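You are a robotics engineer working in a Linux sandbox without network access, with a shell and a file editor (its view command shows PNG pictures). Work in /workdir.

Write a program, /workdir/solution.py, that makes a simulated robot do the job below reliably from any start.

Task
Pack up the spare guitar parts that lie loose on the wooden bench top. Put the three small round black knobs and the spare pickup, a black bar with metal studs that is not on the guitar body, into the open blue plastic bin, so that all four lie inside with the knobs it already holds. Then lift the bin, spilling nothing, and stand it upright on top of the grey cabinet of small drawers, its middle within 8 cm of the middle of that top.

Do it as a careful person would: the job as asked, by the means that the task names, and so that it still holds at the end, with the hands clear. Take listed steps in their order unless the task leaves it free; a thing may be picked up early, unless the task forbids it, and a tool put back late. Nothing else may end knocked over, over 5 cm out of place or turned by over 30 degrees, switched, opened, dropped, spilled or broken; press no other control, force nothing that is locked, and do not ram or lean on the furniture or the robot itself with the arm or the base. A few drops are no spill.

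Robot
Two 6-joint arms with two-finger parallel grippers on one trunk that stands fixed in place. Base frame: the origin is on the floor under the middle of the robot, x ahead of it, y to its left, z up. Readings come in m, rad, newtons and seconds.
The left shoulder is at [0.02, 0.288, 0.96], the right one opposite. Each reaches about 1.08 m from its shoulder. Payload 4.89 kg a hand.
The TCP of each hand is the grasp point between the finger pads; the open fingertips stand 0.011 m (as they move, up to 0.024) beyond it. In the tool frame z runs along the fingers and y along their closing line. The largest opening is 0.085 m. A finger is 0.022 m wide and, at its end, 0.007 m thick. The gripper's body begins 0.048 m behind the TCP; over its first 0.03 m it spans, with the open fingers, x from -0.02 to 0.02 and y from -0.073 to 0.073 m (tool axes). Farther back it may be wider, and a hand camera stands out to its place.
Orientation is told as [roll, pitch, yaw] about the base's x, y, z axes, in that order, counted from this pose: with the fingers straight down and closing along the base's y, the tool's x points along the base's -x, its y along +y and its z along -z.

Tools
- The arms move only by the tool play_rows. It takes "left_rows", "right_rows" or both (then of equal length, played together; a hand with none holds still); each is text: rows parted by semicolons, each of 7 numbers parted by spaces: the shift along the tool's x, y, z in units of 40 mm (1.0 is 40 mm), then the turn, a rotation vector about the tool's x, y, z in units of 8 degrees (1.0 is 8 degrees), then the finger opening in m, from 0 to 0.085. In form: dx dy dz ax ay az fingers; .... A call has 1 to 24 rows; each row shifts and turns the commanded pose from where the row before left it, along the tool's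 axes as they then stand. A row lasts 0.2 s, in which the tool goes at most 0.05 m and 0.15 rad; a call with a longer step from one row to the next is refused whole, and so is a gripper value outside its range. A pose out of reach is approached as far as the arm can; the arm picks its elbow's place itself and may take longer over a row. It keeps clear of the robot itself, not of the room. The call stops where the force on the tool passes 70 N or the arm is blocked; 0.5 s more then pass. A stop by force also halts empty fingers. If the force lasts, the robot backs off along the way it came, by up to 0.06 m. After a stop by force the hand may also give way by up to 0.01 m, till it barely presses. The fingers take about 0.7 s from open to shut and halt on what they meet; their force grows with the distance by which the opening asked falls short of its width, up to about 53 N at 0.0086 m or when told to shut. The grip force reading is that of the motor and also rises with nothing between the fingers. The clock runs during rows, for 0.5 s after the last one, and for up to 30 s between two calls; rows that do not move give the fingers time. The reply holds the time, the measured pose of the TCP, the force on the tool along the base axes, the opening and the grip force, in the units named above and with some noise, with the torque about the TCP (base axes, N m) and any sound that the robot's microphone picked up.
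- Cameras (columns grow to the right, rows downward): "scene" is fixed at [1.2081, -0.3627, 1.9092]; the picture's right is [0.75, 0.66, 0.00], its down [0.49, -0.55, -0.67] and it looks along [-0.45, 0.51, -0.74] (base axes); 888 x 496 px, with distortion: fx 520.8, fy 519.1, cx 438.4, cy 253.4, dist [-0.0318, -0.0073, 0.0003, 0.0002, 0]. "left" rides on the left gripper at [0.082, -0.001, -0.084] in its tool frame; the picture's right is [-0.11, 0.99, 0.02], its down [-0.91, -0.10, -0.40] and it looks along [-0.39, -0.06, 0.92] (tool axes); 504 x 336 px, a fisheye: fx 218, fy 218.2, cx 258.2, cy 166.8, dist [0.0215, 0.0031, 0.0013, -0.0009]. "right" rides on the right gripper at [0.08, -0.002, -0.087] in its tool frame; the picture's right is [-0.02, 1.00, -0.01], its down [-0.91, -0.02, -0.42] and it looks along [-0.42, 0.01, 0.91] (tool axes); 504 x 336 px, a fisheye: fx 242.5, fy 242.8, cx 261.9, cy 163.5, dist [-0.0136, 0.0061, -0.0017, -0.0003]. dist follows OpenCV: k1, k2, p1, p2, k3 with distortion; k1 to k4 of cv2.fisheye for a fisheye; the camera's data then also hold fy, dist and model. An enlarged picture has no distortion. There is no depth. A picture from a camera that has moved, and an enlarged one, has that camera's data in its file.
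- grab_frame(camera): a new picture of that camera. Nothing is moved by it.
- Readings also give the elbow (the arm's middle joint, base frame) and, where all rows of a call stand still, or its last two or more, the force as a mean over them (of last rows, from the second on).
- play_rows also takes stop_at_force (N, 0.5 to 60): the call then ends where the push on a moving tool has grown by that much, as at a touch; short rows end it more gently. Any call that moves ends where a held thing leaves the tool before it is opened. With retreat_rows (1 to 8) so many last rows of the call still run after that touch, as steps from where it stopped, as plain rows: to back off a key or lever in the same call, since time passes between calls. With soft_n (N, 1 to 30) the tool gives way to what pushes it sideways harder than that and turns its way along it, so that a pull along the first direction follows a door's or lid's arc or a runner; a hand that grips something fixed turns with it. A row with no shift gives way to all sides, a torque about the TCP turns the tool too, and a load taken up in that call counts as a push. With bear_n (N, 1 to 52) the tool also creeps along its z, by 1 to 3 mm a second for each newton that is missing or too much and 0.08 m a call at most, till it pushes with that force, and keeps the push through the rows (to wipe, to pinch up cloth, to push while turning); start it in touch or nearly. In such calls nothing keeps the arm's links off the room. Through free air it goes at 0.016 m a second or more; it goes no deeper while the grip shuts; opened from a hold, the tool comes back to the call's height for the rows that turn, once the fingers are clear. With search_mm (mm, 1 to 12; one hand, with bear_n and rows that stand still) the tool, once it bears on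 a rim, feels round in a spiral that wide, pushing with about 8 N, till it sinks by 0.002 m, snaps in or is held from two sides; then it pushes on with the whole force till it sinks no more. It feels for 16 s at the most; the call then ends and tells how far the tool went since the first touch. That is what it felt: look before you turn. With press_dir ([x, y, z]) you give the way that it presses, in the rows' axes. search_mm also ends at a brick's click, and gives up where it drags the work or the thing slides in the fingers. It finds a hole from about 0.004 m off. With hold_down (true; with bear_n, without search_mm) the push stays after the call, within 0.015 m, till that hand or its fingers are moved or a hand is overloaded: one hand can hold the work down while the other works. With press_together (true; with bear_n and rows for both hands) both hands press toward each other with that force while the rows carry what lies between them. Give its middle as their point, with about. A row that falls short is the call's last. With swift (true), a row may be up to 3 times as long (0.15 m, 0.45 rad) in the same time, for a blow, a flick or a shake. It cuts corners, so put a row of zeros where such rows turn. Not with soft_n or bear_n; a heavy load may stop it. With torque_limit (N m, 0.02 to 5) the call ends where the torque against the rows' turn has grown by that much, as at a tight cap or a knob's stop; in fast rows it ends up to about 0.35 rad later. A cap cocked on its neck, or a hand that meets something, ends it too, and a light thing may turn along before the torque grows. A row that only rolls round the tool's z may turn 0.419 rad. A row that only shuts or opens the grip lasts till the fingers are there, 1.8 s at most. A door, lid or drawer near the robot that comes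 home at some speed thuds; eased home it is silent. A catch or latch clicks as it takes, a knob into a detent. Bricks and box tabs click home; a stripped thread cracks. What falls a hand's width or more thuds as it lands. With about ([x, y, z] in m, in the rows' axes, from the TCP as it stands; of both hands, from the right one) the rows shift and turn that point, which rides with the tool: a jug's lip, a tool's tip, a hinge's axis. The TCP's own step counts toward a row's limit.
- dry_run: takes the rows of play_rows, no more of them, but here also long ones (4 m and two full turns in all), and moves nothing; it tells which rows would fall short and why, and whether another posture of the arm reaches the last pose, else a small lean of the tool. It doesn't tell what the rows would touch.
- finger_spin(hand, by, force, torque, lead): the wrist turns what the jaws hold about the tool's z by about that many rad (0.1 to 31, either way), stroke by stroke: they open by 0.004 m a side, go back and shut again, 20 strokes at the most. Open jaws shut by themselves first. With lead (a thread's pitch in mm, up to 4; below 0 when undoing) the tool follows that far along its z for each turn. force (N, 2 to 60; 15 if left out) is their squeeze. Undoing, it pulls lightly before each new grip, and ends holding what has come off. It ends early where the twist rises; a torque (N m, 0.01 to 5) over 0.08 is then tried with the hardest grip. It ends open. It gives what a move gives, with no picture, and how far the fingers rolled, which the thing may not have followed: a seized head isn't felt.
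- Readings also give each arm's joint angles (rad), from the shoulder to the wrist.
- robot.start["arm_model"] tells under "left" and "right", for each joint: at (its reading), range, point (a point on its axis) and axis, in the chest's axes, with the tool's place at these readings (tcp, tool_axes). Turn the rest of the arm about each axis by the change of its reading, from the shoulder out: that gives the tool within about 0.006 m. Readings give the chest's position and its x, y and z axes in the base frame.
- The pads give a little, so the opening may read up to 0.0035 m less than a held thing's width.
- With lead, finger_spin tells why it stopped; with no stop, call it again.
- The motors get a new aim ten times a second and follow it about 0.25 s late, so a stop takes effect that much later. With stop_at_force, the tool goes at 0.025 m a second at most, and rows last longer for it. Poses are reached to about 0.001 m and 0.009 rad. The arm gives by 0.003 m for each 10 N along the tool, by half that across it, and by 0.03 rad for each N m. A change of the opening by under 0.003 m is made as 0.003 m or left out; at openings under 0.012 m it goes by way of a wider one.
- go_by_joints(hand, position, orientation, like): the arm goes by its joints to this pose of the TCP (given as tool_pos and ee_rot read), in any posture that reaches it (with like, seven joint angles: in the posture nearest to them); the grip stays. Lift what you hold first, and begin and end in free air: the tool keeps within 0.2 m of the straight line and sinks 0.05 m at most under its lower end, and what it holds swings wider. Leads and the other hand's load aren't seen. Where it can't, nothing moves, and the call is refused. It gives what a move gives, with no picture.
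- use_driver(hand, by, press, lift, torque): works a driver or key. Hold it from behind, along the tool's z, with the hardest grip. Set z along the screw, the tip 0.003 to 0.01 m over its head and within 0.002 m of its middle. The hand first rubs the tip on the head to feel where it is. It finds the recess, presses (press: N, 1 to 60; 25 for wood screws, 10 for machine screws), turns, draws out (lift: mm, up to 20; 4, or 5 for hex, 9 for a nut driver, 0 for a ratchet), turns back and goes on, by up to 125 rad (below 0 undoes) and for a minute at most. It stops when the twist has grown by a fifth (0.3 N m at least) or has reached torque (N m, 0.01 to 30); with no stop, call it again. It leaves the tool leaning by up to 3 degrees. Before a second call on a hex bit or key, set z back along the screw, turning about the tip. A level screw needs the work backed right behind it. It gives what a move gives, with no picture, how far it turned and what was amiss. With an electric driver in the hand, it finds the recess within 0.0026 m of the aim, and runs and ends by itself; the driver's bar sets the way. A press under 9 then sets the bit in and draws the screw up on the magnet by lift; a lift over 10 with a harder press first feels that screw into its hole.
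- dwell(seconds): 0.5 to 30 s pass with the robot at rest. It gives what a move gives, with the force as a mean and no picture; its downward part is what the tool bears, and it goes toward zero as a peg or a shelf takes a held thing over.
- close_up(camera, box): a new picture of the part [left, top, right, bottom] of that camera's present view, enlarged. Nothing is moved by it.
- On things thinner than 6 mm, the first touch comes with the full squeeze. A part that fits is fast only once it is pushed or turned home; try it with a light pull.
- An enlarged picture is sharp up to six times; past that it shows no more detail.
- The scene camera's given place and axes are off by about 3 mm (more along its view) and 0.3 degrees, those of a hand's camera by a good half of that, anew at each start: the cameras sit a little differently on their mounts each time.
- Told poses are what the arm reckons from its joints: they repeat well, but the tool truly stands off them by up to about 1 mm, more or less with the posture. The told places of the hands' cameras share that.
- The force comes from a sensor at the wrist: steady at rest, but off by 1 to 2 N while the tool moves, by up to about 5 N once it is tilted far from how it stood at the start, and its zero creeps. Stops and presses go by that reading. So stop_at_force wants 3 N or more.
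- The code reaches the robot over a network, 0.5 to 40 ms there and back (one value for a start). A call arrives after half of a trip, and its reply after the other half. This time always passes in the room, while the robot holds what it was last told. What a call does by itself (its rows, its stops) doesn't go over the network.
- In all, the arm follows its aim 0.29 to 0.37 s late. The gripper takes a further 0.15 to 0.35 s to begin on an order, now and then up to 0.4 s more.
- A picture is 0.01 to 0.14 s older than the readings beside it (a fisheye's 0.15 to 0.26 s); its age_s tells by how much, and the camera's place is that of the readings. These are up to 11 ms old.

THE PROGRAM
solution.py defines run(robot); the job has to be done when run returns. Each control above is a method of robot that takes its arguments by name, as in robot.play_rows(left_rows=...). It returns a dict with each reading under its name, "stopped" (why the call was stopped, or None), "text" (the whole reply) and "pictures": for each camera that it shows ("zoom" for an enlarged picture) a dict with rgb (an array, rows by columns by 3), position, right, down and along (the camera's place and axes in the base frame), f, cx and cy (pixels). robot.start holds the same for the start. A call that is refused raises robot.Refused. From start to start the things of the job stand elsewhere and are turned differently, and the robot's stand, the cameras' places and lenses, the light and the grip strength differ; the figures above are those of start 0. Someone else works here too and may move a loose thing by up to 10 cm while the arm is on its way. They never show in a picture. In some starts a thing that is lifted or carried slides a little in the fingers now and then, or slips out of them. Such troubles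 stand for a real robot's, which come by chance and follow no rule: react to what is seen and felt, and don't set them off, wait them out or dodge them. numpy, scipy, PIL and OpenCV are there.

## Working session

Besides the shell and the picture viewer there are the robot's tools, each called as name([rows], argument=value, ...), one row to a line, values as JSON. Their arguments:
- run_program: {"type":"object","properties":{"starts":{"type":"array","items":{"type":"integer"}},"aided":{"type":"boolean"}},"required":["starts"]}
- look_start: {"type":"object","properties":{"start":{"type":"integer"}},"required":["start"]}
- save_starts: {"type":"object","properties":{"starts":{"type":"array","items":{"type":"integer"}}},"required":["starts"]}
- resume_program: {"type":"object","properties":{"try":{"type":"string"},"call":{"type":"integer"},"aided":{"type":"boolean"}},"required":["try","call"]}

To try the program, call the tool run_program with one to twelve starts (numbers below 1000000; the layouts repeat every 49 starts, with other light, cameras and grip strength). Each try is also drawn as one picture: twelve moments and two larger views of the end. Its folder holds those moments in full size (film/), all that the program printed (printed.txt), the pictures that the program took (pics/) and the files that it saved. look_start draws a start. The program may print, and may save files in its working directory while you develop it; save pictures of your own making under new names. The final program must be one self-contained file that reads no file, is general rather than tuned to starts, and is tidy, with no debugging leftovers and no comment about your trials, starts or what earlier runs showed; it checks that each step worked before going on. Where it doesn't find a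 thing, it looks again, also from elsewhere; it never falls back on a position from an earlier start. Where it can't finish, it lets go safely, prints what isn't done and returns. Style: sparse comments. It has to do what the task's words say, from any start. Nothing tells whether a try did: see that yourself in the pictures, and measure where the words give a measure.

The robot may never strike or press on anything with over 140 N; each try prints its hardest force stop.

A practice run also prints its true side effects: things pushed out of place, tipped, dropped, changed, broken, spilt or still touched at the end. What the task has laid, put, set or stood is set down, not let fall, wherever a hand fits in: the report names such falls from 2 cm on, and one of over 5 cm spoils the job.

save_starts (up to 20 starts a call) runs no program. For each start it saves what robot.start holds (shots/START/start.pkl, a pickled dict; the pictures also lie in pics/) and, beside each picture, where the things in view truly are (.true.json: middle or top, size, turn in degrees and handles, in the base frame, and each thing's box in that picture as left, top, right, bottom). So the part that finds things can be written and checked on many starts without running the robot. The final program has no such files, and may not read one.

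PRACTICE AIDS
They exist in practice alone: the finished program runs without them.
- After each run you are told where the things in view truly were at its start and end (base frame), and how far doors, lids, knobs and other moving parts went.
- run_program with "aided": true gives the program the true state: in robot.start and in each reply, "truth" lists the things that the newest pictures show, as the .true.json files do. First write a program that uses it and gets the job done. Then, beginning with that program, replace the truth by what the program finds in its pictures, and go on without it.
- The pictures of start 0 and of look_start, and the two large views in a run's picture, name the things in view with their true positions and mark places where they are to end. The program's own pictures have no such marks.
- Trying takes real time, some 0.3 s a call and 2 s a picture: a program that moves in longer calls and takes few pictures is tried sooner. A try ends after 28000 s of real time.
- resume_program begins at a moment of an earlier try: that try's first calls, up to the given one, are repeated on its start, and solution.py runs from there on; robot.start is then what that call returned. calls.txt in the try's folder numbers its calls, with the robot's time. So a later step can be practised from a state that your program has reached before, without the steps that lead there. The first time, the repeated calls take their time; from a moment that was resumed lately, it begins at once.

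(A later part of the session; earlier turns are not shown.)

```bash
cd /workdir && cat src/40_plans.py dev/rec.py dev/trace.py dev/lib.py dev/v.py dev/ed.py
```

```text
# ---------------------------------------------------------------- planning

Choice = namedtuple("Choice", "cost pose")
Transfer = namedtuple("Transfer", "cost arm part pose")
Carry = namedtuple("Carry", "cost arm start end")
Pinch = namedtuple("Pinch", "width gap row half_size")  # gap: tips over the bench; row: preferred x in the bin
PINCHES = {"knob": Pinch(0.0215, 0.005, -0.088, (KNOB_RADIUS, KNOB_RADIUS, KNOB_HEIGHT / 2)),
           "pickup": Pinch(0.02, 0.006, -0.045, (PICKUP_X, PICKUP_Y, PICKUP_HEIGHT / 2))}
PICK_PLAY, RELEASE_PLAY, WALL_OPENING = 0.017, 0.008, 0.045
EASY_TRANSFER, EASY_CARRY = 4.5, 3.5  # costs from which a better place for the bin is sought first


def by_cost(choice):
    return choice.cost


def shortfall(value, wanted):
    return np.maximum(1 - value / wanted, 0)


def cheapest(cost, poses, possible):
    if not possible.any():
        return Choice(np.inf, None)
    best = np.where(possible, cost, np.inf).argmin()
    return Choice(cost[best], poses[best])


def part_hull(part):
    """Points round the part's bottom, then the same round its top."""
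    x, y, z = PINCHES[part.kind].half_size
    ring = heading(np.arange(8) * np.pi / 4) if part.kind == "knob" else combinations(np.linspace(-1, 1, 8), [-1, 1], [0])
    return part.body.to_world(np.vstack([ring, ring + 2 * UP]) * [x, y, z])


def crowding(hand, room, height):
    """A penalty for having points of the hand over other things: the lower, the worse."""
    weight = np.interp(hand[..., 2] - height, [0.02, 0.05, 0.06, 0.2], [1, 0.5, 0.12, 0.05])
    penalty = np.minimum(shortfall(room(hand), 0.004), 4) * weight
    return penalty.max(-1) + 5 * penalty.mean(-1)


def plan_pick(arm, part, lean, bin_, room, failed):
    body, pinch = part.body, PINCHES[part.kind]
    width = pinch.width * body.scale
    yaw, aside = combinations(body.yaw + np.arange(0, 360, 10 if part.kind == "knob" else 180) * DEG,
                              [-0.004, 0, 0.004]).T
    poses = np.outer(yaw, [0, 0, 0, 1, 0, 0]) + [0, 0, 0, 0, lean, 0]
    pad = tool_to_world(poses, UP * tip_length(width) + [(0, 0, -0.005), (0.008, 0, 0), (-0.008, 0, 0)])
    poses[:, :3] = body.foot + aside[:, None] * heading(yaw) - pad[:, 0]
    poses[:, 2] = body.foot[2] + pinch.gap - pad[..., 2].min(1)
    hand = tool_to_world(poses, arm.outline(width + PICK_PLAY))
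    from_bin = distance_to_bin(bin_, hand).min(1)
    slack = np.minimum(arm.slack(poses), arm.slack(shifted(poses, UP * 0.16)))
    cost = (3 * lean ** 2 + 60 * abs(aside) + 0.5 * crowding(hand, room, body.foot[2]) + 2 * shortfall(from_bin, 0.025)
            + shortfall(slack, 0.03) + 0.05 * abs(arm.posture(poses).twist))
    for pose in failed:
        cost += (level_distance(pose, poses) < 0.03) * (0.5 + np.cos(2 * (yaw - pose[3])) + 0.2 * np.cos(yaw - pose[3]))
    return cheapest(cost, poses, (from_bin > 0.006) & (slack > 0) & (arm.from_cabinet(poses) > 0))


def plan_release(arm, kind, held, bin_, floor_room, failed=()):
    """Where to let go of the points `held` (tool axes): low over free floor, with the hand clear of the walls."""
    opening, row = PINCHES[kind].width * bin_.scale + RELEASE_PLAY, PINCHES[kind].row
    angles = combinations(np.arange(-180, 180, 15), np.arange(-30, 31, 6), np.arange(-24, 25, 6)) * DEG
    angles = angles[np.hypot(angles[:, 1], angles[:, 2]) < 32 * DEG]
    turn = np.swapaxes(rotation(angles) @ FINGERS_DOWN, 1, 2)
    middle, half = held.mean(0), len(held) // 2
    part, hand = (held - middle) @ turn, (arm.outline(opening) - middle) @ turn
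    tips = (combinations([-0.011, 0, 0.011], np.outer([-1, 1], opening / 2 + np.array([0, 0.012])).ravel(),
                         [tip_length(opening)]) - middle) @ turn
    both = np.concatenate([part, hand], 1)
    rise = part[:, half] - part[:, 0]
    tilt = np.arccos(np.clip(unit(rise)[:, 2], -1, 1))
    places = combinations(np.arange(-0.105, 0.09, 0.006), np.arange(-0.056, 0.057, 0.004), [0])
    places = places[np.argsort(shortfall(floor_room(places), 0.012) + places[:, 0])[:330]] * bin_.scale
    inner = (np.array([BIN_X, BIN_Y]) - BIN_WALL) * bin_.scale
    best = Choice(np.inf, None)
    for fall, fall_cost in ((0.004, 0), (0.009, 0.2), (0.014, 0.6), (0.018, 1.5), (0.03, 5)):
        if fall_cost > best.cost:
            break
        z = BIN_WALL * bin_.scale + np.linalg.norm(rise[0]) / 2 + fall
        inside = (both[..., 2:] + z < BIN_RIM * bin_.scale + 0.004) * both[..., :2]
        clearance = np.minimum(inner + places[:, :2] + inside.min(1)[:, None],
                               inner - places[:, :2] - inside.max(1)[:, None]).min(-1)
        off_floor = both[..., 2].min(1) + z > BIN_WALL * bin_.scale + 0.001
        way, place = np.nonzero((clearance > 0.002) & (off_floor & (tilt < 40 * DEG))[:, None])
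        if not len(way):
            continue
        spots = places[place] + UP * z
        poses = np.hstack([bin_.to_world((spots - middle @ turn[way]) / bin_.scale), angles[way] + [bin_.yaw, 0, 0]])
        room = floor_room((spots[:, None] + part[way, :half]) / bin_.scale).min(1)
        tip_room = floor_room((spots[:, None] + tips[way]) / bin_.scale)
        tip_room = np.maximum(tip_room, tips[way, :, 2] + z - 0.025 * bin_.scale).min(1)
        cost = (fall_cost + 2.5 * shortfall(clearance[way, place], 0.009) + 1.5 * shortfall(room, 0.005)
                + 0.5 * shortfall(tip_room, 0.004) + 2 * tilt[way] ** 2
                + 35 * np.clip(spots[:, 0] / bin_.scale - row, 0, 0.05))
        for pose in failed:
            cost += 2.0 * (level_distance(pose, poses) < 0.012) * (abs(wrap(poses[:, 3:] - pose[3:])).max(1) < 0.3)
        order = np.lexsort([cost, way])
        few = order[np.arange(len(way)) - np.searchsorted(way, way[order]) < 12]
        slack = np.minimum(arm.slack(poses[few]), arm.slack(shifted(poses[few], UP * 0.16)))
        best = min(best, cheapest(cost[few] + shortfall(slack, 0.025), poses[few], slack > 0), key=by_cost)
    return best


def plan_transfer(arm, part, bin_, room, floor_room, failed=()):
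    """The pick that is best together with the release that it allows."""
    picks = [plan_pick(arm, part, lean, bin_, room, failed) for lean in np.arange(-36, 37, 12) * DEG]
    best = Transfer(np.inf, arm, part, None)
    for pick in sorted(picks, key=by_cost)[:3]:
        if pick.cost < best.cost:
            release = plan_release(arm, part.kind, world_to_tool(pick.pose, part_hull(part)), bin_, floor_room)
            if pick.cost + release.cost < best.cost:
                best = Transfer(pick.cost + release.cost, arm, part, pick.pose)
    return best


def wall_grips(arm, scale):
    """Poses that pinch the rim of a bin standing at the origin, as deep as the hand fits, with their costs."""
    x, y = (BIN_X - BIN_WALL / 2) * scale, (BIN_Y - BIN_WALL / 2) * scale
    spots = [(-way * short, side * y, np.arccos(way), 8 * short)
             for side in (-1, 1) for way in (-1, 1) for short in (0, 0.02, 0.035, 0.05)]
    spots += [(-x, 0, way * np.pi / 2, 0.5) for way in (-1, 1)]
    bin_, hand = Body.upright(np.zeros(3), 0, scale), arm.outline(WALL_OPENING)
    depths = np.arange(0.02, -0.001, -0.002)
    grips, costs = [], []
    for *place, yaw, cost in spots:
        for lean in np.arange(0, 71, 5) * DEG:
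            poses = np.array([[*place, BIN_RIM * scale - depth, yaw, lean, 0] for depth in depths])
            fits = distance_to_bin_walls(bin_, tool_to_world(poses, hand)).min(1) > 0.002
            if fits.any():
                grips.append(poses[fits.argmax()])
                costs.append(cost + 0.3 * lean + 1.2 * shortfall(depths[fits.argmax()], 0.02) ** 2)
    return np.array(grips), np.array(costs)


def at_stands(points, stands):
    """The points, turned and moved to each stand [x, y, z, yaw]."""
    return points @ np.swapaxes(rotation(np.outer(stands[:, 3], [1, 0, 0])), 1, 2) + stands[:, None, :3]


def bin_footprints(stands, scale):
    return at_stands(scale * combinations(np.linspace(-BIN_X, BIN_X, 14), np.linspace(-BIN_Y, BIN_Y, 9), [0]), stands)


def grips_at(grips, stands):
    poses = np.tile(grips, (len(stands), 1, 1))
    poses[..., :3] = at_stands(grips[:, :3], stands)
    poses[..., 3] += stands[:, 3:]
    return poses


def headroom(arm, poses):
    """How far the wrist keeps from the space over the cabinet that a shelf may take up."""
    joints = arm.cabinet.to_local(arm.posture(poses).joints)
    return arm.cabinet.scale * box_distance(joints, (-0.3, -0.04, CABINET_HEIGHT + 0.27), (2, 1, 2)).min(-1) - 0.075


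def plan_carry(arm, bin_, stands, stand_costs, height):
    """The best grip and stand to take the bin to, with its foot at this height on the way."""
    grips, costs = wall_grips(arm, bin_.scale)
    starts = grips_at(grips, np.array([[*bin_.foot, bin_.yaw]]))[0]
    ends = grips_at(grips, stands)
    lifted, arriving = shifted(starts, UP * min(0.06, height - bin_.foot[2])), at_height(ends, grips[:, 2] + height)
    start_slack = np.minimum(arm.slack(starts), arm.slack(lifted))
    end_slack = np.min([arm.slack(ends), arm.slack(arriving), headroom(arm, arriving)], axis=0)
    cost = costs + stand_costs[:, None] + 0.6 * shortfall(start_slack, 0.025) + 0.8 * shortfall(end_slack, 0.025)
    cost[(end_slack < 0) | (start_slack < 0)] = np.inf
    for stand, grip in zip(*np.unravel_index(np.argsort(cost, axis=None)[:200], cost.shape)):
        if np.isinf(cost[stand, grip]):
            break
        path = arm.route([lifted[grip], at_height(lifted[grip], arriving[stand, grip, 2]), arriving[stand, grip]], 0.03)
        if min(arm.slack(path).min(), headroom(arm, path).min()) > -0.003:
            return Carry(cost[stand, grip], arm, starts[grip], ends[stand, grip])
    return Carry(np.inf, arm, None, None)


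def plan_shelving(arm, bin_):
    cabinet = arm.cabinet
    along, forward, turn = combinations([0, 0.02, -0.02, 0.04, -0.04], [0, -0.015], np.arange(0, 360, 7.5) * DEG).T
    feet = cabinet.to_world(np.stack([along, forward, np.full_like(along, CABINET_HEIGHT)], 1))
    costs = 8 * abs(along) + 15 * abs(forward) + 0.3 * abs(np.sin(turn))
    return plan_carry(arm, bin_, np.column_stack([feet, cabinet.yaw + turn]), costs, feet[0, 2] + 0.04)



# ---- development only
import pickle, time
np.set_printoptions(suppress=True,linewidth=200,precision=4)
def named(th,n): return [t for t in th if t['name']==n]
def true_bin(th):
    b=named(th,'knob bin')[0]
    h=np.array(b['handles'][0])-b['centre']
    return Body.upright([*b['centre'][:2],b['foot_top_z'][0]],np.arctan2(h[1],h[0]),b['size'][1]/0.2487)
def true_cab(th):
    c=named(th,'parts cabinet top')[0]; k=c['size'][0]/0.41
    return Body.upright(np.array(c['top'])-UP*k*0.317,c['yaw']*DEG,k)
def err(a,b): return '%s yaw %.1f s %.3f'%(((a.foot-b.foot)*1000).round(1),wrap(a.yaw-b.yaw)/DEG,a.scale-b.scale)
class Rec:
    def __init__(s,robot):
        s.r=robot; s.start=robot.start; s.Refused=robot.Refused; s.pics=[]; s.tag=''; s.truth=robot.start.get('truth')
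        s.state={k:v for k,v in robot.start.items() if k not in('pictures','text','truth','arm_model')}
    def __getattr__(s,n):
        def f(**k):
            r=getattr(s.r,n)(**k)
            if r.get('truth') is not None: s.truth=r['truth']
            s.state.update({a:v for a,v in r.items() if a not in('pictures','text','truth')})
            extra={a:v for a,v in r.items() if a not in s.start and 'joints allow' not in a and 'mean' not in a and not a.startswith('stop')}
            if r.get('stopped') or (extra and n not in('grab_frame','close_up')): log('   [%.0f]'%s.state['clock'],n,(r.get('stopped') or '')[:100],{a:v for a,v in extra.items() if not a.startswith('stop')})
            for c,p in (r.get('pictures') or {}).items():
                p=dict(p); p['rgb']=cv2.imencode('.jpg',p['rgb'],[cv2.IMWRITE_JPEG_QUALITY,97,cv2.IMWRITE_JPEG_SAMPLING_FACTOR,cv2.IMWRITE_JPEG_SAMPLING_FACTOR_444])[1]
                p.update(name=s.tag,cam=k.get('camera'),zoom=c=='zoom',truth=r.get('truth'),state=dict(s.state)); s.pics.append(p)
            return r
        return f
    def save(s): pickle.dump(s.pics,open('pics.pkl','wb'))
LOG=[]
def log(*a): LOG.append(' '.join(str(x) for x in a))
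def fmt(x):
    if isinstance(x,Body): return 'B(%s y%.1f s%.3f)'%(x.foot.round(4),wrap(x.yaw)/DEG,x.scale)+(' t%s'%(x.angles[1:]/DEG).round(1) if x.angles[1:].any() else '')
    if isinstance(x,np.ndarray): return ('%s%s'%(x[:3].round(4),(wrap(x[3:])/DEG).round(0))) if x.shape==(6,) else str(x.round(3)) if x.size<5 else '.'
    if isinstance(x,(float,np.floating)): return '%.5g'%x
    if isinstance(x,Part): return '%s[%.3f %.3f %.0f]%.2f'%(x.kind[0],*x.body.foot[:2],x.body.yaw/DEG,x.score)
    if isinstance(x,list) and x and isinstance(x[0],Part): x=[p for p in sorted(x,key=by_score)[::-1] if p.score>0.9]
    if isinstance(x,(tuple,list)): return '('+' '.join(fmt(y) for y in x[:8])+')'
    if isinstance(x,Arm): return x.name
    return str(x) if isinstance(x,(str,int,bool,np.bool_,type(None))) else '.'
def traced(owner,name,rec,args=True):
    f=owner[name] if isinstance(owner,dict) else getattr(owner,name)
    def g(*a,**k):
        old=rec.tag; rec.tag=old+'/'+name; t=time.process_time()
        try: r=f(*a,**k)
        except Exception as e: log('%5.0f p%d'%(rec.state['clock'],len(rec.pics)),rec.tag,'!!',e); raise
        else: log('%5.0f p%d'%(rec.state['clock'],len(rec.pics)),rec.tag,fmt(a) if args else '','->',fmt(r),'cpu %.1f'%(time.process_time()-t) if time.process_time()-t>2 else ''); return r
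        finally: rec.tag=old
    if isinstance(owner,dict): owner[name]=g
    else: setattr(owner,name,g)
def run(robot):
    rec=Rec(robot); SN=[]
    for n in vars(Job).copy():
        if callable(getattr(Job,n)) and n not in('__init__','work','next_step','use','scene','look_at','overviews','holds','parts_in','lay_out','loose_parts','in_reach','forget','follow_leads','withdraw','release','report'): traced(Job,n,rec,n not in('pick','carry_bin','transfer_for'))
    for n in('feel_down','grip','upward_force'): traced(Arm,n,rec)
    for n in('plan_shelving','fit_cabinet'): traced(globals(),n,rec,False)
    job=Job(rec); f=track_bin; g=Job.next_step
    def refit(views,b,*a):
        r=f(views,b,*a)
        log('        bin',*([fmt(r),'d %.4f overlap %.2f share %.2f'%(displacement(r,b),blue_overlap(views,r),fit_bin(views,r,[0,1,3],(0.004,))[1]),err(r,true_bin(rec.truth)) if rec.truth and named(rec.truth,'knob bin') else ''] if r else ['!! not seen'])); return r
    def step(s):
        if s.bench: SN.append(dict(clock=rec.state['clock'],bin=s.bin,corner=s.bench.corner,bare=np.packbits(s.bench.bare),charted=np.packbits(s.bench.charted),cabinet=s.cabinet,contents=s.contents,leads=list(s.leads),failed_picks=list(s.failed_picks),poses=[a.pose for a in s.arms]))
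        g(s)
    globals()['track_bin']=refit; Job.next_step=step
    try: job.work()
    finally:
        job.let_go(); job.report()
        rec.save(); open('log.txt','w').write('\n'.join(LOG)+'\n')
        def plain(x): return ('B',x.foot,x.angles,x.scale) if isinstance(x,Body) else {k:plain(v) for k,v in x.items()} if isinstance(x,dict) else [plain(v) for v in x] if isinstance(x,(list,tuple)) else x
        pickle.dump(plain(SN),open('snap.pkl','wb'))
import glob,pickle,json,time,sys,types
sys.path.insert(0,'/workdir/dev')
from show import tile
_src=''.join(open(f).read() for f in sorted(glob.glob('/workdir/src/*.py')))
open('/tmp/sol.py','w').write(_src); sys.path.insert(0,'/tmp'); sys.dont_write_bytecode=True
from sol import *
import sol
np.set_printoptions(suppress=True,linewidth=200)
def load(s):
    d=pickle.load(open(f'/workdir/shots/{s}/start.pkl','rb'))
    return d,json.load(open(f'/workdir/shots/{s}/pics/000_scene.true.json'))['things']
def named(th,n): return [t for t in th if t['name']==n]
def true_bin(th):
    b=named(th,'knob bin')[0]
    h=np.array(b['handles'][0])-b['centre']
    return Body.upright([*b['centre'][:2],b['foot_top_z'][0]],np.arctan2(h[1],h[0]),b['size'][1]/0.2487)
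def true_cab(th):
    c=named(th,'parts cabinet top')[0]; k=c['size'][0]/0.41
    return Body.upright(np.array(c['top'])-UP*k*0.317,c['yaw']*DEG,k)
def err(a,b): return '%s yaw %.1f s %.3f'%(((a.foot-b.foot)*1000).round(1),wrap(a.yaw-b.yaw)/DEG,a.scale-b.scale)
def tpose(d,h):
    r=d[h+'_ee_rot']; return np.array([*d[h+'_tool_pos'],r[2],-r[1],r[0]])
def hview(pic,d,h):
    f=finger_points(d[h+'_width']); p=tpose(d,h)
    return View(pic,[tool_to_world(p,c) for c in (f,f*[1,-1,1],combinations([-0.02,0.02],[-0.04,0.04],[-0.048,-0.08]))])
def start_views(d): return [View(d['pictures']['scene'])]+[hview(d['pictures'][h],d,h) for h in('left','right')]
def rpics(run):
    P=pickle.load(open(f'/workdir/runs/{run}/pics.pkl','rb'))
    for p in P: p['rgb']=cv2.imdecode(p['rgb'],1)
    return P
def pview(p): return View(p) if p['cam']=='scene' else hview(p,p['state'],p['cam'])
def show(ims,cols=4,k=1.0):
    im=tile([np.clip(i,0,255).astype(np.uint8) for i in ims],cols)
    if k!=1: im=cv2.resize(im,None,fx=k,fy=k,interpolation=cv2.INTER_AREA)
    cv2.imwrite('/workdir/view/t.png',im[:,:,::-1])
RUNS=[(int(r.split('start')[1]),r.split('/')[-1]) for r in sorted(glob.glob('/workdir/runs/00[67]_*')) if r[-7:]!='_start6']
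def fake_arms(d,B):
    rob=types.SimpleNamespace(start=d); A=[Arm(rob,n) for n in('left','right')]
    for a in A: a.keep_shoulder_off(B,0.003)
    for a,o in(A,A[::-1]): a.posts=o.resting_posts()
    return A
def true_parts(th,z,k):
    return [Part(kind,Body.upright([*t['centre'][:2],z],t['yaw']*DEG,k),2) for kind,n in(('knob','control knob'),('pickup','spare pickup')) for t in named(th,n)]
from lib import *
import re
P=rpics(sys.argv[1]); ims=[]
for i,p in enumerate(P):
    if re.search(sys.argv[2],'%d:%s:%s:%s'%(i,p['name'],p['cam'],'z' if p['zoom'] else 'w')):
        im=p['rgb'].copy()
        if im.shape[1]>504: im=cv2.resize(im,(504,int(504*im.shape[0]/im.shape[1])),interpolation=cv2.INTER_AREA)
        cv2.putText(im,f"{i} {p['name'][-22:]}",(5,20),0,0.7,(255,255,0),2); ims.append(im)
show(ims[:int(sys.argv[5]) if len(sys.argv)>5 else 16],int(sys.argv[3]),float(sys.argv[4]))
class F:
    def __init__(s,p): s.p='/workdir/'+p; s.s=open(s.p).read()
    def __enter__(s): return s
    def __exit__(s,t,*a):
        if t is None: open(s.p,'w').write(s.s)
    def r(s,a,b):
        assert a in s.s,a; s.s=s.s.replace(a,b)
    def between(s,a,b,new):
        i=s.s.index(a); j=s.s.index(b,i) if b else len(s.s); s.s=s.s[:i]+new+s.s[j:]
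```

View /workdir/start0/pics/000_scene.png

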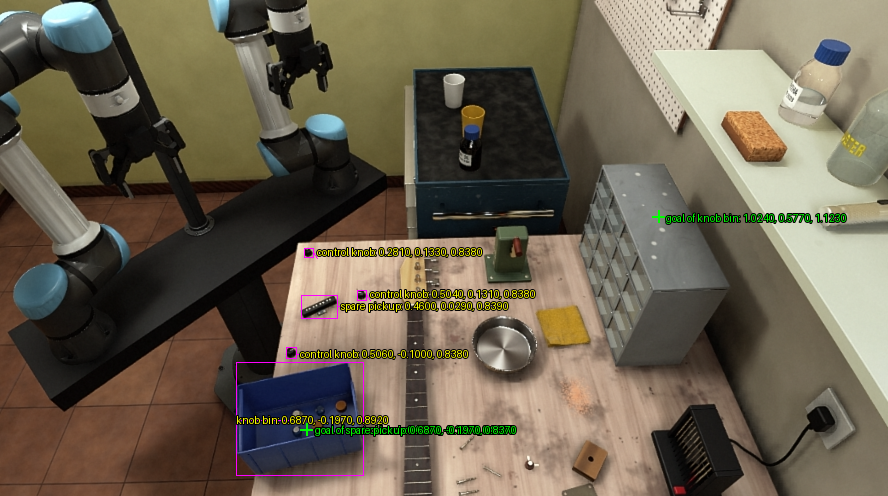

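```bash
cd /workdir && ls runs | tail -12 && cut -c1-230 runs/014_start26/log.txt | head -120
```

```text
011_start7
011_start9
012_start7
013_start19
014_start2
014_start25
014_start26
014_start4
014_start6
014_start7
015_start25
016_start25
   [19] play_rows stopped in row 21 (left hand): the force on the tool changed by as much as was asked; the commanded  {}
   19 p5 /find_bench/feel_bench/feel_down (left [0.4621 0.3074 0.8656][0. 0. 0.]) -> 0.078085 
   22 p5 /find_bench/feel_bench (.) -> 0.91998 
        bin B([0.9854 0.272  0.92  ] y153.0 s1.008) d 0.0062 overlap 0.93 share 0.99 [ 0.4 -1.   1. ] yaw -0.5 s -0.002
   30 p7 /find_bench/measure_bin (. (0 1 3 6)) -> 0 
   30 p7 /find_bench (.) -> None cpu 2.1
   42 p9 /find_cabinet/fit_cabinet  -> (B([0.6451 1.1678 0.92  ] y-3.8 s1.008) 0.89066) 
   44 p12 /find_cabinet/fit_cabinet  -> (B([0.646  1.1665 0.92  ] y-3.6 s1.021) 0.96376) 
   44 p12 /find_cabinet (.) -> None 
   49 p14 /pack_next_part/survey/scan (. [0.494 0.643 0.92 ] 0.44 0.27) -> (k[0.465 0.708 0]1.79 k[0.387 0.392 0]1.18 k[0.581 0.585 0]1.06 k[0.542 0.370 0]1.05 k[0.700 0.435 0]1.05 k[0.485 0.591 0]0.99 k[0.533 0.588 0]0.93 k[0.431
   55 p16 /pack_next_part/survey/scan (. [0.773 0.625 0.92 ] 0.44 0.27) -> (p[0.739 0.415 158]1.59) 
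   60 p18 /pack_next_part/survey/scan (. [0.476 0.363 0.92 ] 0.44 0.27) -> (p[0.742 0.416 158]2.01 k[0.387 0.389 0]1.46 k[0.542 0.367 0]1.44 k[0.700 0.432 0]1.16) 
   64 p20 /pack_next_part/survey/scan (. [0.756 0.346 0.92 ] 0.44 0.27) -> (p[0.738 0.417 158]1.81 k[0.545 0.366 0]1.72 k[0.734 0.405 0]0.90) 
   64 p20 /pack_next_part/survey (.) -> None cpu 5.1
   70 p22 /pack_next_part/scan (. [0.465 0.708 0.92 ] 0.32 0.13 [-0. -0. -1.]) -> (k[0.465 0.708 0]1.79 k[0.532 0.636 0]0.90) 
   70 p22 /pack_next_part/transfer_for  -> (inf left k[0.465 0.708 0]1.79 None) cpu 2.4
   77 p24 /pack_next_part/scan (. [0.545 0.366 0.92 ] 0.32 0.13 [-0. -0. -1.]) -> (k[0.543 0.366 0]2.58) 
   77 p24 /pack_next_part/transfer_for  -> (inf left k[0.543 0.366 0]2.58 None) cpu 4.4
   84 p26 /pack_next_part/scan (. [0.387 0.389 0.92 ] 0.32 0.13 [-0. -0. -1.]) -> (k[0.386 0.389 0]1.96) 
   84 p26 /pack_next_part/transfer_for  -> (inf left k[0.386 0.389 0]1.96 None) cpu 4.5
   93 p28 /pack_next_part/scan (. [0.742 0.416 0.92 ] 0.32 0.13 [-0. -0. -1.]) -> (p[0.738 0.416 158]1.95) 
   93 p28 /pack_next_part/transfer_for  -> (inf left p[0.738 0.416 158]1.95 None) 
   93 p28 /pack_next_part/shift_bin/transfer_for  -> (0.47912 left k[0.465 0.708 0]1.79 [0.4666 0.7111 0.9498][ 60. -12.   0.]) 
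  106 p28 /pack_next_part/shift_bin/carry_bin/grip_bin/feel_down (left [0.9501 0.2029 1.033 ][-27.  25.   0.]) -> 0.00010718 
  107 p28 /pack_next_part/shift_bin/carry_bin/grip_bin/upward_force (left) -> 0.4 
  110 p28 /pack_next_part/shift_bin/carry_bin/grip_bin/grip (left 0) -> 0.0032 
        bin B([0.9858 0.2761 0.92  ] y152.8 s1.008) d 0.0045 overlap 0.64 share 0.61 [0.8 3.1 1. ] yaw -0.6 s -0.002
  110 p30 /pack_next_part/shift_bin/carry_bin/grip_bin (. left [0.9501 0.2029 1.033 ][-27.  25.   0.]) -> 0.4 
  114 p30 /pack_next_part/shift_bin/carry_bin/upward_force (left) -> -3 
   [130] play_rows stopped in row 17 (left hand): the force on the tool changed by as much as was asked; the commanded  {}
  130 p30 /pack_next_part/shift_bin/carry_bin/feel_down (left [0.6692 0.2361 1.008 ][-12.  25.   0.]) -> 0.025629 
  132 p30 /pack_next_part/shift_bin/carry_bin/grip (left 0.045) -> 0.0448 
  133 p30 /pack_next_part/shift_bin/carry_bin  -> None 
        bin B([0.6859 0.3141 0.92  ] y168.3 s1.008) d 0.0030 overlap 0.92 share 0.98 [0.9 1.1 1. ] yaw 0.1 s -0.002
  138 p32 /pack_next_part/shift_bin/measure_bin (.) -> 0.000164 
  138 p32 /pack_next_part/shift_bin (. [0.465 0.708 0.92 ] .) -> True cpu 2.8
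  138 p32 /pack_next_part (.) -> None cpu 23.3
  142 p34 /pack_next_part/scan (. [0.543 0.366 0.92 ] 0.32 0.13 [-0. -0. -1.]) -> (k[0.543 0.366 0]2.38) 
  142 p34 /pack_next_part/transfer_for  -> (2.1624 left k[0.543 0.366 0]2.38 [0.5311 0.3685 0.9498][-10.  24.   0.]) 
  155 p36 /pack_next_part/pick/feel_down (left [0.5311 0.3685 0.9498][-10.  24.   0.]) -> 0.00034065 
  156 p36 /pack_next_part/pick/grip (left 0) -> 0.0192 
  159 p36 /pack_next_part/pick  -> None 
        bin B([0.6836 0.3132 0.92  ] y167.6 s1.008) d 0.0042 overlap 0.96 share 0.98 [-1.4  0.2  1. ] yaw -0.6 s -0.002
  170 p37 /pack_next_part/put_in_bin/feel_down (left [0.7697 0.2943 0.9569][-12.  24.   0.]) -> -0.00018999 
  172 p37 /pack_next_part/put_in_bin/grip (left 0.029662) -> 0.0296 
  174 p37 /pack_next_part/put_in_bin (. knob .) -> None 
  174 p37 /pack_next_part (.) -> None 
        bin B([0.6866 0.3147 0.92  ] y168.3 s1.008) d 0.0050 overlap 0.91 share 0.99 [1.6 1.7 1. ] yaw 0.0 s -0.002
  179 p39 /count_part/measure_bin (.) -> 0.000438 
  179 p39 /count_part (.) -> None 
  183 p41 /pack_next_part/scan (. [0.386 0.389 0.92 ] 0.32 0.13 [-0. -0. -1.]) -> (k[0.386 0.390 0]1.93) 
  183 p41 /pack_next_part/transfer_for  -> (0.846 left k[0.386 0.390 0]1.93 [0.3889 0.3928 0.9498][ 50. -12.   0.]) cpu 3.0
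  199 p43 /pack_next_part/pick/feel_down (left [0.3889 0.3928 0.9498][ 50. -12.   0.]) -> -0.00039367 
  201 p43 /pack_next_part/pick/grip (left 0) -> 0.02 
  203 p43 /pack_next_part/pick  -> None 
        bin B([0.6872 0.314  0.92  ] y168.2 s1.008) d 0.0009 overlap 0.88 share 1.00 [2.2 1.  1. ] yaw -0.0 s -0.002
  220 p44 /pack_next_part/put_in_bin/feel_down (left [0.7726 0.33   0.9596][-147.  -30.    0.]) -> -3.9942e-05 
  221 p44 /pack_next_part/put_in_bin/grip (left 0.029662) -> 0.0301 
  224 p44 /pack_next_part/put_in_bin (. knob .) -> None 
  224 p44 /pack_next_part (.) -> None cpu 4.0
        bin B([0.6868 0.3139 0.92  ] y168.3 s1.008) d 0.0005 overlap 0.91 share 0.98 [1.8 0.9 1. ] yaw 0.0 s -0.002
  227 p46 /count_part/measure_bin (.) -> 0.000485 
  227 p46 /count_part (.) -> None 
  232 p48 /pack_next_part/scan (. [0.465 0.708 0.92 ] 0.32 0.13 [-0. -0. -1.]) -> (k[0.465 0.708 0]1.77 k[0.532 0.575 0]1.05 k[0.440 0.651 0]0.93) 
  232 p48 /pack_next_part/transfer_for  -> (0.97022 left k[0.465 0.708 0]1.77 [0.4673 0.7114 0.9498][ 50. -12.   0.]) 
  248 p50 /pack_next_part/pick/feel_down (left [0.4673 0.7114 0.9498][ 50. -12.   0.]) -> -0.00031867 
  250 p50 /pack_next_part/pick/grip (left 0) -> 0.02 
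  252 p50 /pack_next_part/pick  -> None 
        bin B([0.6859 0.3125 0.92  ] y167.9 s1.008) d 0.0027 overlap 0.92 share 0.97 [ 0.9 -0.5  1. ] yaw -0.3 s -0.002
  265 p51 /pack_next_part/put_in_bin/feel_down (left [0.7467 0.2643 0.9554][108. -24.  -6.]) -> 0.00024523 
  266 p51 /pack_next_part/put_in_bin/grip (left 0.029662) -> 0.0296 
  269 p51 /pack_next_part/put_in_bin (. knob .) -> None 
  269 p51 /pack_next_part (.) -> None cpu 2.6
        bin B([0.686  0.3135 0.92  ] y168.2 s1.008) d 0.0019 overlap 0.91 share 0.99 [1.  0.5 1. ] yaw 0.0 s -0.002
  273 p53 /count_part/measure_bin (.) -> 0.000629 
  273 p53 /count_part (.) -> None 
  276 p55 /pack_next_part/scan (. [0.738 0.416 0.92 ] 0.32 0.13 [-0. -0. -1.]) -> (k[0.700 0.430 0]1.23 k[0.775 0.401 0]1.08) 
  282 p57 /pack_next_part/survey/scan (. [0.416 0.838 0.92 ] 0.44 0.27) -> (k[0.483 0.615 0]1.24) 
  286 p59 /pack_next_part/survey/scan (. [0.696 0.82  0.92 ] 0.44 0.27) -> (k[0.579 0.611 0]1.15) 
  291 p61 /pack_next_part/survey/scan (. [0.398 0.559 0.92 ] 0.44 0.27) -> (p[0.561 0.318 79]1.34 k[0.532 0.589 0]1.10 k[0.582 0.586 0]0.96 k[0.578 0.632 0]0.94 k[0.581 0.620 0]0.91) 
  296 p63 /pack_next_part/survey/scan (. [0.678 0.541 0.92 ] 0.44 0.27) -> (p[0.739 0.415 158]2.40 k[0.439 0.640 0]0.91 k[0.485 0.637 0]0.90) 
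  300 p65 /pack_next_part/survey/scan (. [0.957 0.523 0.92 ] 0.44 0.27) -> (k[0.774 0.401 0]1.20) 
  306 p67 /pack_next_part/survey/scan (. [0.381 0.279 0.92 ] 0.44 0.27) -> (p[0.568 0.360 78]1.40 p[0.558 0.316 79]1.35) 
  309 p69 /pack_next_part/survey/scan (. [0.66  0.261 0.92 ] 0.44 0.27) -> () 
  313 p71 /pack_next_part/survey/scan (. [0.94  0.244 0.92 ] 0.44 0.27) -> () 
  313 p71 /pack_next_part/survey (.) -> None cpu 7.5
  317 p73 /pack_next_part/scan (. [0.739 0.415 0.92 ] 0.32 0.13 [-0. -0. -1.]) -> (k[0.701 0.430 0]1.29 k[0.775 0.400 0]1.07) 
  320 p75 /pack_next_part/scan (. [0.568 0.36  0.92 ] 0.32 0.13 [-0. -0. -1.]) -> () 
  323 p77 /pack_next_part/scan (. [0.558 0.316 0.92 ] 0.32 0.13 [-0. -0. -1.]) -> () 
  328 p79 /pack_next_part/scan (. [0.586 0.86  0.92 ] 0.32 0.13 [-0. -0. -1.]) -> () 
  331 p81 /pack_next_part/survey/scan (. [0.589 0.727 0.92 ] 0.44 0.27) -> (k[0.701 0.433 0]1.17) 
  336 p83 /pack_next_part/survey/scan (. [0.869 0.709 0.92 ] 0.44 0.27) -> () 
  340 p85 /pack_next_part/survey/scan (. [0.572 0.447 0.92 ] 0.44 0.27) -> (p[0.740 0.415 158]1.55) 
  345 p87 /pack_next_part/survey/scan (. [0.851 0.43  0.92 ] 0.44 0.27) -> (k[0.774 0.401 0]1.14 k[0.700 0.430 0]1.09) 
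  345 p87 /pack_next_part/survey (.) -> None cpu 4.5
  349 p89 /pack_next_part/scan (. [0.74  0.415 0.92 ] 0.32 0.13 [-0. -0. -1.]) -> (k[0.701 0.431 0]1.46 k[0.776 0.400 0]1.09) 
  353 p91 /pack_next_part/survey/scan (. [0.494 0.643 0.92 ] 0.44 0.27) -> (p[0.744 0.414 158]1.57 k[0.700 0.433 0]1.08 k[0.431 0.592 0]0.92 k[0.581 0.584 0]0.91) 
  358 p93 /pack_next_part/survey/scan (. [0.773 0.625 0.92 ] 0.44 0.27) -> (k[0.702 0.431 0]1.27 p[0.742 0.424 158]1.24 k[0.775 0.401 0]1.23) 
  363 p95 /pack_next_part/survey/scan (. [0.476 0.363 0.92 ] 0.44 0.27) -> () 
  367 p97 /pack_next_part/survey/scan (. [0.756 0.346 0.92 ] 0.44 0.27) -> (k[0.700 0.431 0]1.20) 
  367 p97 /pack_next_part/survey (.) -> None cpu 4.2
  370 p99 /pack_next_part/scan (. [0.744 0.414 0.92 ] 0.32 0.13 [-0. -0. -1.]) -> (k[0.700 0.431 0]1.33 k[0.775 0.401 0]1.10) 
  370 p99 /pack_next_part !! no more loose parts were found
  372 p99 /let_go (.) -> None 
  373 p99 /let_go (.) -> None 
```

```bash
cd /workdir && grep -n -B3 -A1 'out of reach' runs/014_start2/log.txt | cut -c1-330 | head -70
```

```text
57-  280 p44 /count_part (.) -> None 
58-  293 p46 /pack_next_part/scan (. [0.541 0.167 0.883] 0.32 0.13 [-0. -0. -1.]) -> (p[0.538 0.167 8]2.04 k[0.592 0.281 0]1.00) 
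59-  293 p46 /pack_next_part/transfer_for  -> (3.8498 right p[0.538 0.167 8]2.04 [0.5414 0.1672 0.9139][  8. -12.   0.]) cpu 3.4
60:   [306] play_rows  {'right hand out of reach, approached as far as the arm can': 'row 15 (row 15: joint 3 at its end (1 is at the shoulder); short by 0.011 m and 0.017 rad)'}
61:  306 p46 /pack_next_part/pick !! the right arm did not arrive (out of reach)
62:  306 p46 /pack_next_part !! the right arm did not arrive (out of reach)
63-  307 p46 /let_go (.) -> None 
64:   [310] play_rows  {'right hand out of reach, approached as far as the arm can': 'row 8 (row 8: joint 3 at its end (1 is at the shoulder); short by 0.011 m and 0.07 rad)'}
65:  310 p46 /measure_bin !! the right arm did not arrive (out of reach)
66-  310 p46 /let_go (.) -> None 
67:   [313] play_rows  {'right hand out of reach, approached as far as the arm can': 'row 10 (row 10: joint 3 at its end (1 is at the shoulder); short by 0.012 m and 0.122 rad)'}
68:  313 p46 /measure_bin !! the right arm did not arrive (out of reach)
69-  314 p46 /let_go (.) -> None 
70:   [316] play_rows  {'right hand out of reach, approached as far as the arm can': 'row 2 (row 2: joint 3 at its end (1 is at the shoulder); short by 0.013 m and 0.035 rad)'}
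71:  316 p46 /measure_bin !! the right arm did not arrive (out of reach)
72-  316 p46 /let_go (.) -> None 
```

```bash
cd /workdir && sed -n 1,110p runs/014_start2/log.txt | grep -v 'changed by as much\|/grip (\|let_go' | cut -c1-200; cd dev; python v.py 014_start26 '^(54|62|72|88):' 4 0.9
```

```text
   18 p5 /find_bench/feel_bench/feel_down (left [0.4943 0.0271 0.8439][0. 0. 0.]) -> 0.062838 
   21 p5 /find_bench/feel_bench (.) -> 0.88298 
        bin B([ 0.8436 -0.2089  0.883 ] y-47.9 s0.976) d 0.0080 overlap 0.92 share 0.95 [-1.4 -0.9  1. ] yaw -0.5 s -0.009
   36 p7 /find_bench/measure_bin (. (0 1 3 6)) -> 0 
   36 p7 /find_bench (.) -> None cpu 2.1
   54 p9 /find_cabinet/fit_cabinet  -> (B([1.0153 0.6576 0.883 ] y-44.5 s0.976) 0.89662) 
   56 p12 /find_cabinet/fit_cabinet  -> (B([1.0156 0.6552 0.883 ] y-43.9 s0.992) 0.98104) 
   56 p12 /find_cabinet (.) -> None 
   61 p14 /pack_next_part/survey/scan (. [0.58  0.367 0.883] 0.44 0.27) -> (p[0.536 0.165 8]1.93 k[0.458 0.414 0]1.32 k[0.443 0.126 0]1.13 k[0.593 0.271 0]1.13 k[0.408 0.166 0]1.09 k[0.524 0.339 0]1.0
   68 p16 /pack_next_part/survey/scan (. [0.782 0.173 0.883] 0.44 0.27) -> (p[0.533 0.164 8]1.76 k[0.577 0.168 0]1.15) 
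   72 p18 /pack_next_part/survey/scan (. [0.386 0.165 0.883] 0.44 0.27) -> (p[0.538 0.164 8]1.94 k[0.441 0.121 0]1.57 k[0.405 0.161 0]1.42 k[0.456 0.409 0]1.35) 
   77 p20 /pack_next_part/survey/scan (. [ 0.588 -0.029  0.883] 0.44 0.27) -> (p[0.536 0.165 8]1.73 k[0.443 0.119 0]1.33) 
   92 p22 /pack_next_part/survey/scan (. [ 0.79  -0.223  0.883] 0.44 0.27) -> () 
   92 p22 /pack_next_part/survey (.) -> None cpu 6.0
  106 p24 /pack_next_part/scan (. [0.441 0.121 0.883] 0.32 0.13 [-0. -0. -1.]) -> (k[0.408 0.163 0]2.16 p[0.541 0.167 8]2.12 k[0.443 0.123 0]2.08 k[0.498 0.163 0]1.20 k[0.537 0.154 0]1.05) 
  106 p24 /pack_next_part/transfer_for  -> (0.5814 right k[0.443 0.123 0]2.08 [0.4469 0.1228 0.9128][  0. -12.   0.]) cpu 3.4
  132 p26 /pack_next_part/pick/feel_down (right [0.4469 0.1228 0.9128][  0. -12.   0.]) -> -0.00072624 
  136 p26 /pack_next_part/pick  -> None 
        bin B([ 0.846 -0.209  0.883] y-48.0 s0.976) d 0.0028 overlap 0.94 share 1.00 [ 1. -1.  1.] yaw -0.6 s -0.009
   [144] play_rows stopped in row 8 (right hand): the held thing left the tool; the commanded pose is now the measured  {'heard': 'thud'}
  144 p27 /pack_next_part/put_in_bin/feel_down (right [ 0.7963 -0.1495  0.9188][-93. -18. -12.]) -> 0.10775 
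  144 p27 /pack_next_part/put_in_bin !! the knob slipped out of the fingers
  144 p27 /pack_next_part !! the knob slipped out of the fingers
        bin B([ 0.8468 -0.2088  0.883 ] y-48.2 s0.976) d 0.0013 overlap 0.92 share 0.98 [ 1.8 -0.8  1. ] yaw -0.8 s -0.009
  151 p29 /count_part/measure_bin (.) -> 0.000543 
  151 p29 /count_part (.) -> None 
  164 p31 /pack_next_part/scan (. [0.408 0.163 0.883] 0.32 0.13 [-0. -0. -1.]) -> (p[0.535 0.165 7]1.90 k[0.407 0.163 0]1.78) 
  164 p31 /pack_next_part/transfer_for  -> (0.98011 right k[0.407 0.163 0]1.78 [0.4067 0.163  0.9117][50.  0.  0.]) cpu 4.4
  190 p33 /pack_next_part/pick/feel_down (right [0.4067 0.163  0.9117][50.  0.  0.]) -> -0.00041479 
  194 p33 /pack_next_part/pick  -> None 
        bin B([ 0.8548 -0.2165  0.883 ] y-47.4 s0.976) d 0.0123 overlap 0.86 share 0.65 [ 9.8 -8.5  1. ] yaw -0.0 s -0.009
        bin B([ 0.8479 -0.2116  0.883 ] y-48.6 s0.976) d 0.0106 overlap 0.91 share 0.66 [ 2.9 -3.6  1. ] yaw -1.2 s -0.009
  210 p35 /pack_next_part/put_in_bin/feel_down (right [ 0.7867 -0.1424  0.9231][-49. -12.   0.]) -> -0.00041026 
  214 p35 /pack_next_part/put_in_bin (. knob .) -> None 
  214 p35 /pack_next_part (.) -> None cpu 6.5
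        bin B([ 0.8466 -0.2088  0.883 ] y-48.2 s0.976) d 0.0039 overlap 0.92 share 1.00 [ 1.6 -0.8  1. ] yaw -0.8 s -0.009
  218 p37 /count_part/measure_bin (.) -> 0.000491 
  218 p37 /count_part (.) -> None 
  230 p39 /pack_next_part/scan (. [0.456 0.409 0.883] 0.32 0.13 [-0. -0. -1.]) -> (k[0.457 0.414 0]2.11 k[0.564 0.298 0]1.05 k[0.494 0.370 0]1.02 k[0.529 0.334 0]1.01 p[0.531 0.375 10]0.94 k[0.558 0.3
  230 p39 /pack_next_part/transfer_for  -> (3.1955 right k[0.457 0.414 0]2.11 [0.4569 0.4064 0.9129][-90. -24.   0.]) cpu 4.0
  255 p41 /pack_next_part/pick/feel_down (right [0.4569 0.4064 0.9129][-90. -24.   0.]) -> -0.00026642 
  259 p41 /pack_next_part/pick  -> None 
        bin B([ 0.8462 -0.2083  0.883 ] y-47.9 s0.976) d 0.0012 overlap 0.95 share 1.00 [ 1.2 -0.3  1. ] yaw -0.6 s -0.009
  273 p42 /pack_next_part/put_in_bin/feel_down (right [ 0.8261 -0.1357  0.9197][-108.  -24.   -6.]) -> 0.00010528 
  277 p42 /pack_next_part/put_in_bin (. knob .) -> None 
  277 p42 /pack_next_part (.) -> None cpu 5.4
        bin B([ 0.8469 -0.2087  0.883 ] y-48.2 s0.976) d 0.0013 overlap 0.91 share 0.97 [ 1.9 -0.7  1. ] yaw -0.8 s -0.009
  280 p44 /count_part/measure_bin (.) -> 0.000492 
  280 p44 /count_part (.) -> None 
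  293 p46 /pack_next_part/scan (. [0.541 0.167 0.883] 0.32 0.13 [-0. -0. -1.]) -> (p[0.538 0.167 8]2.04 k[0.592 0.281 0]1.00) 
  293 p46 /pack_next_part/transfer_for  -> (3.8498 right p[0.538 0.167 8]2.04 [0.5414 0.1672 0.9139][  8. -12.   0.]) cpu 3.4
   [306] play_rows  {'right hand out of reach, approached as far as the arm can': 'row 15 (row 15: joint 3 at its end (1 is at the shoulder); short by 0.011 m and 0.017 rad)'}
  306 p46 /pack_next_part/pick !! the right arm did not arrive (out of reach)
  306 p46 /pack_next_part !! the right arm did not arrive (out of reach)
   [310] play_rows  {'right hand out of reach, approached as far as the arm can': 'row 8 (row 8: joint 3 at its end (1 is at the shoulder); short by 0.011 m and 0.07 rad)'}
  310 p46 /measure_bin !! the right arm did not arrive (out of reach)
   [313] play_rows  {'right hand out of reach, approached as far as the arm can': 'row 10 (row 10: joint 3 at its end (1 is at the shoulder); short by 0.012 m and 0.122 rad)'}
  313 p46 /measure_bin !! the right arm did not arrive (out of reach)
   [316] play_rows  {'right hand out of reach, approached as far as the arm can': 'row 2 (row 2: joint 3 at its end (1 is at the shoulder); short by 0.013 m and 0.035 rad)'}
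  316 p46 /measure_bin !! the right arm did not arrive (out of reach)
        bin B([ 0.8466 -0.2084  0.883 ] y-48.0 s0.976) d 0.0009 overlap 0.91 share 0.96 [ 1.6 -0.4  1. ] yaw -0.6 s -0.009
  321 p48 /measure_bin (.) -> 0.000102 
  334 p50 /pack_next_part/scan (. [0.538 0.167 0.883] 0.32 0.13 [-0. -0. -1.]) -> (p[0.537 0.167 7]2.08 k[0.592 0.282 0]0.99 k[0.539 0.153 0]0.91) 
  334 p50 /pack_next_part/transfer_for  -> (3.8962 right p[0.537 0.167 7]2.08 [0.5412 0.1673 0.9139][  7. -12.   0.]) cpu 3.4
  360 p52 /pack_next_part/pick/feel_down (right [0.5412 0.1673 0.9139][  7. -12.   0.]) -> 0.00033422 
  364 p52 /pack_next_part/pick  -> None 
   [368] play_rows stopped in row 18 (right hand): the held thing left the tool; the commanded pose is now the measured {'heard': 'thud'}
  368 p52 /pack_next_part/put_in_bin !! the right arm did not arrive (stopped in row 18 (right hand): the held thing left the tool; the commanded pose is now the measured one)
  368 p52 /pack_next_part !! the right arm did not arrive (stopped in row 18 (right hand): the held thing left the tool; the commanded pose is now the measured one)
        bin B([ 0.8454 -0.208   0.883 ] y-48.3 s0.976) d 0.0019 overlap 0.91 share 0.91 [ 0.4 -0.   1. ] yaw -0.9 s -0.009
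  374 p54 /count_part/measure_bin (.) -> 0 
  374 p54 /count_part !! the pickup has not arrived in the bin
        bin B([ 0.8455 -0.2077  0.883 ] y-48.2 s0.976) d 0.0004 overlap 0.90 share 0.92 [0.5 0.3 1. ] yaw -0.8 s -0.009
  378 p56 /measure_bin (.) -> 0 
  381 p58 /pack_next_part/survey/scan (. [ 0.864 -0.42   0.883] 0.44 0.27) -> () 
  385 p60 /pack_next_part/survey/scan (. [ 0.662 -0.226  0.883] 0.44 0.27) -> (p[0.798 -0.040 76]2.38 k[0.782 -0.047 0]1.42) 
  388 p62 /pack_next_part/survey/scan (. [ 0.461 -0.031  0.883] 0.44 0.27) -> () 
  393 p64 /pack_next_part/survey/scan (. [ 0.857 -0.024  0.883] 0.44 0.27) -> (p[0.796 -0.042 76]2.13 k[0.799 -0.032 0]1.77 k[0.807 -0.004 0]1.05) 
  406 p66 /pack_next_part/survey/scan (. [0.259 0.163 0.883] 0.44 0.27) -> () 
  411 p68 /pack_next_part/survey/scan (. [0.655 0.17  0.883] 0.44 0.27) -> (p[0.795 -0.041 75]2.12 k[0.785 -0.034 0]1.53 k[0.805 -0.004 0]1.01 k[0.551 0.310 0]0.93) 
  415 p70 /pack_next_part/survey/scan (. [0.453 0.364 0.883] 0.44 0.27) -> (k[0.563 0.306 0]1.04 k[0.626 0.309 0]0.92 k[0.599 0.270 0]0.91) 
  415 p70 /pack_next_part/survey (.) -> None cpu 6.5
  422 p72 /pack_next_part/scan (. [ 0.798 -0.04   0.883] 0.32 0.13 [-0. -0. -1.]) -> (p[0.795 -0.045 77]2.75 k[0.782 -0.039 0]1.60 p[0.802 -0.080 113]1.55) 
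  422 p72 /pack_next_part/transfer_for  -> (inf left p[0.795 -0.045 77]2.75 None) 
  422 p72 /pack_next_part/shift_bin/transfer_for  -> (3.8254 right p[0.795 -0.045 77]2.75 [ 0.7955 -0.0453  0.9127][-103.    0.    0.]) cpu 2.0
  449 p72 /pack_next_part/shift_bin/carry_bin/grip_bin/feel_down (right [ 0.7895 -0.2578  0.9918][132.   0.   0.]) -> -0.00014601 
  450 p72 /pack_next_part/shift_bin/carry_bin/grip_bin/upward_force (right) -> 0.4 
        bin B([ 0.8496 -0.2161  0.883 ] y-47.2 s0.976) d 0.0114 overlap 0.76 share 0.51 [ 3.6 -7.1  1. ] yaw 0.5 s -0.009
  453 p74 /pack_next_part/shift_bin/carry_bin/grip_bin (. right [ 0.7895 -0.2578  0.9918][132.   0.   0.]) -> 0.4 
  456 p74 /pack_next_part/shift_bin/carry_bin/upward_force (right) -> -5.1 
  471 p74 /pack_next_part/shift_bin/carry_bin/feel_down (right [ 0.5695 -0.1578  0.9668][132.   0.   0.]) -> 0.024816 
```

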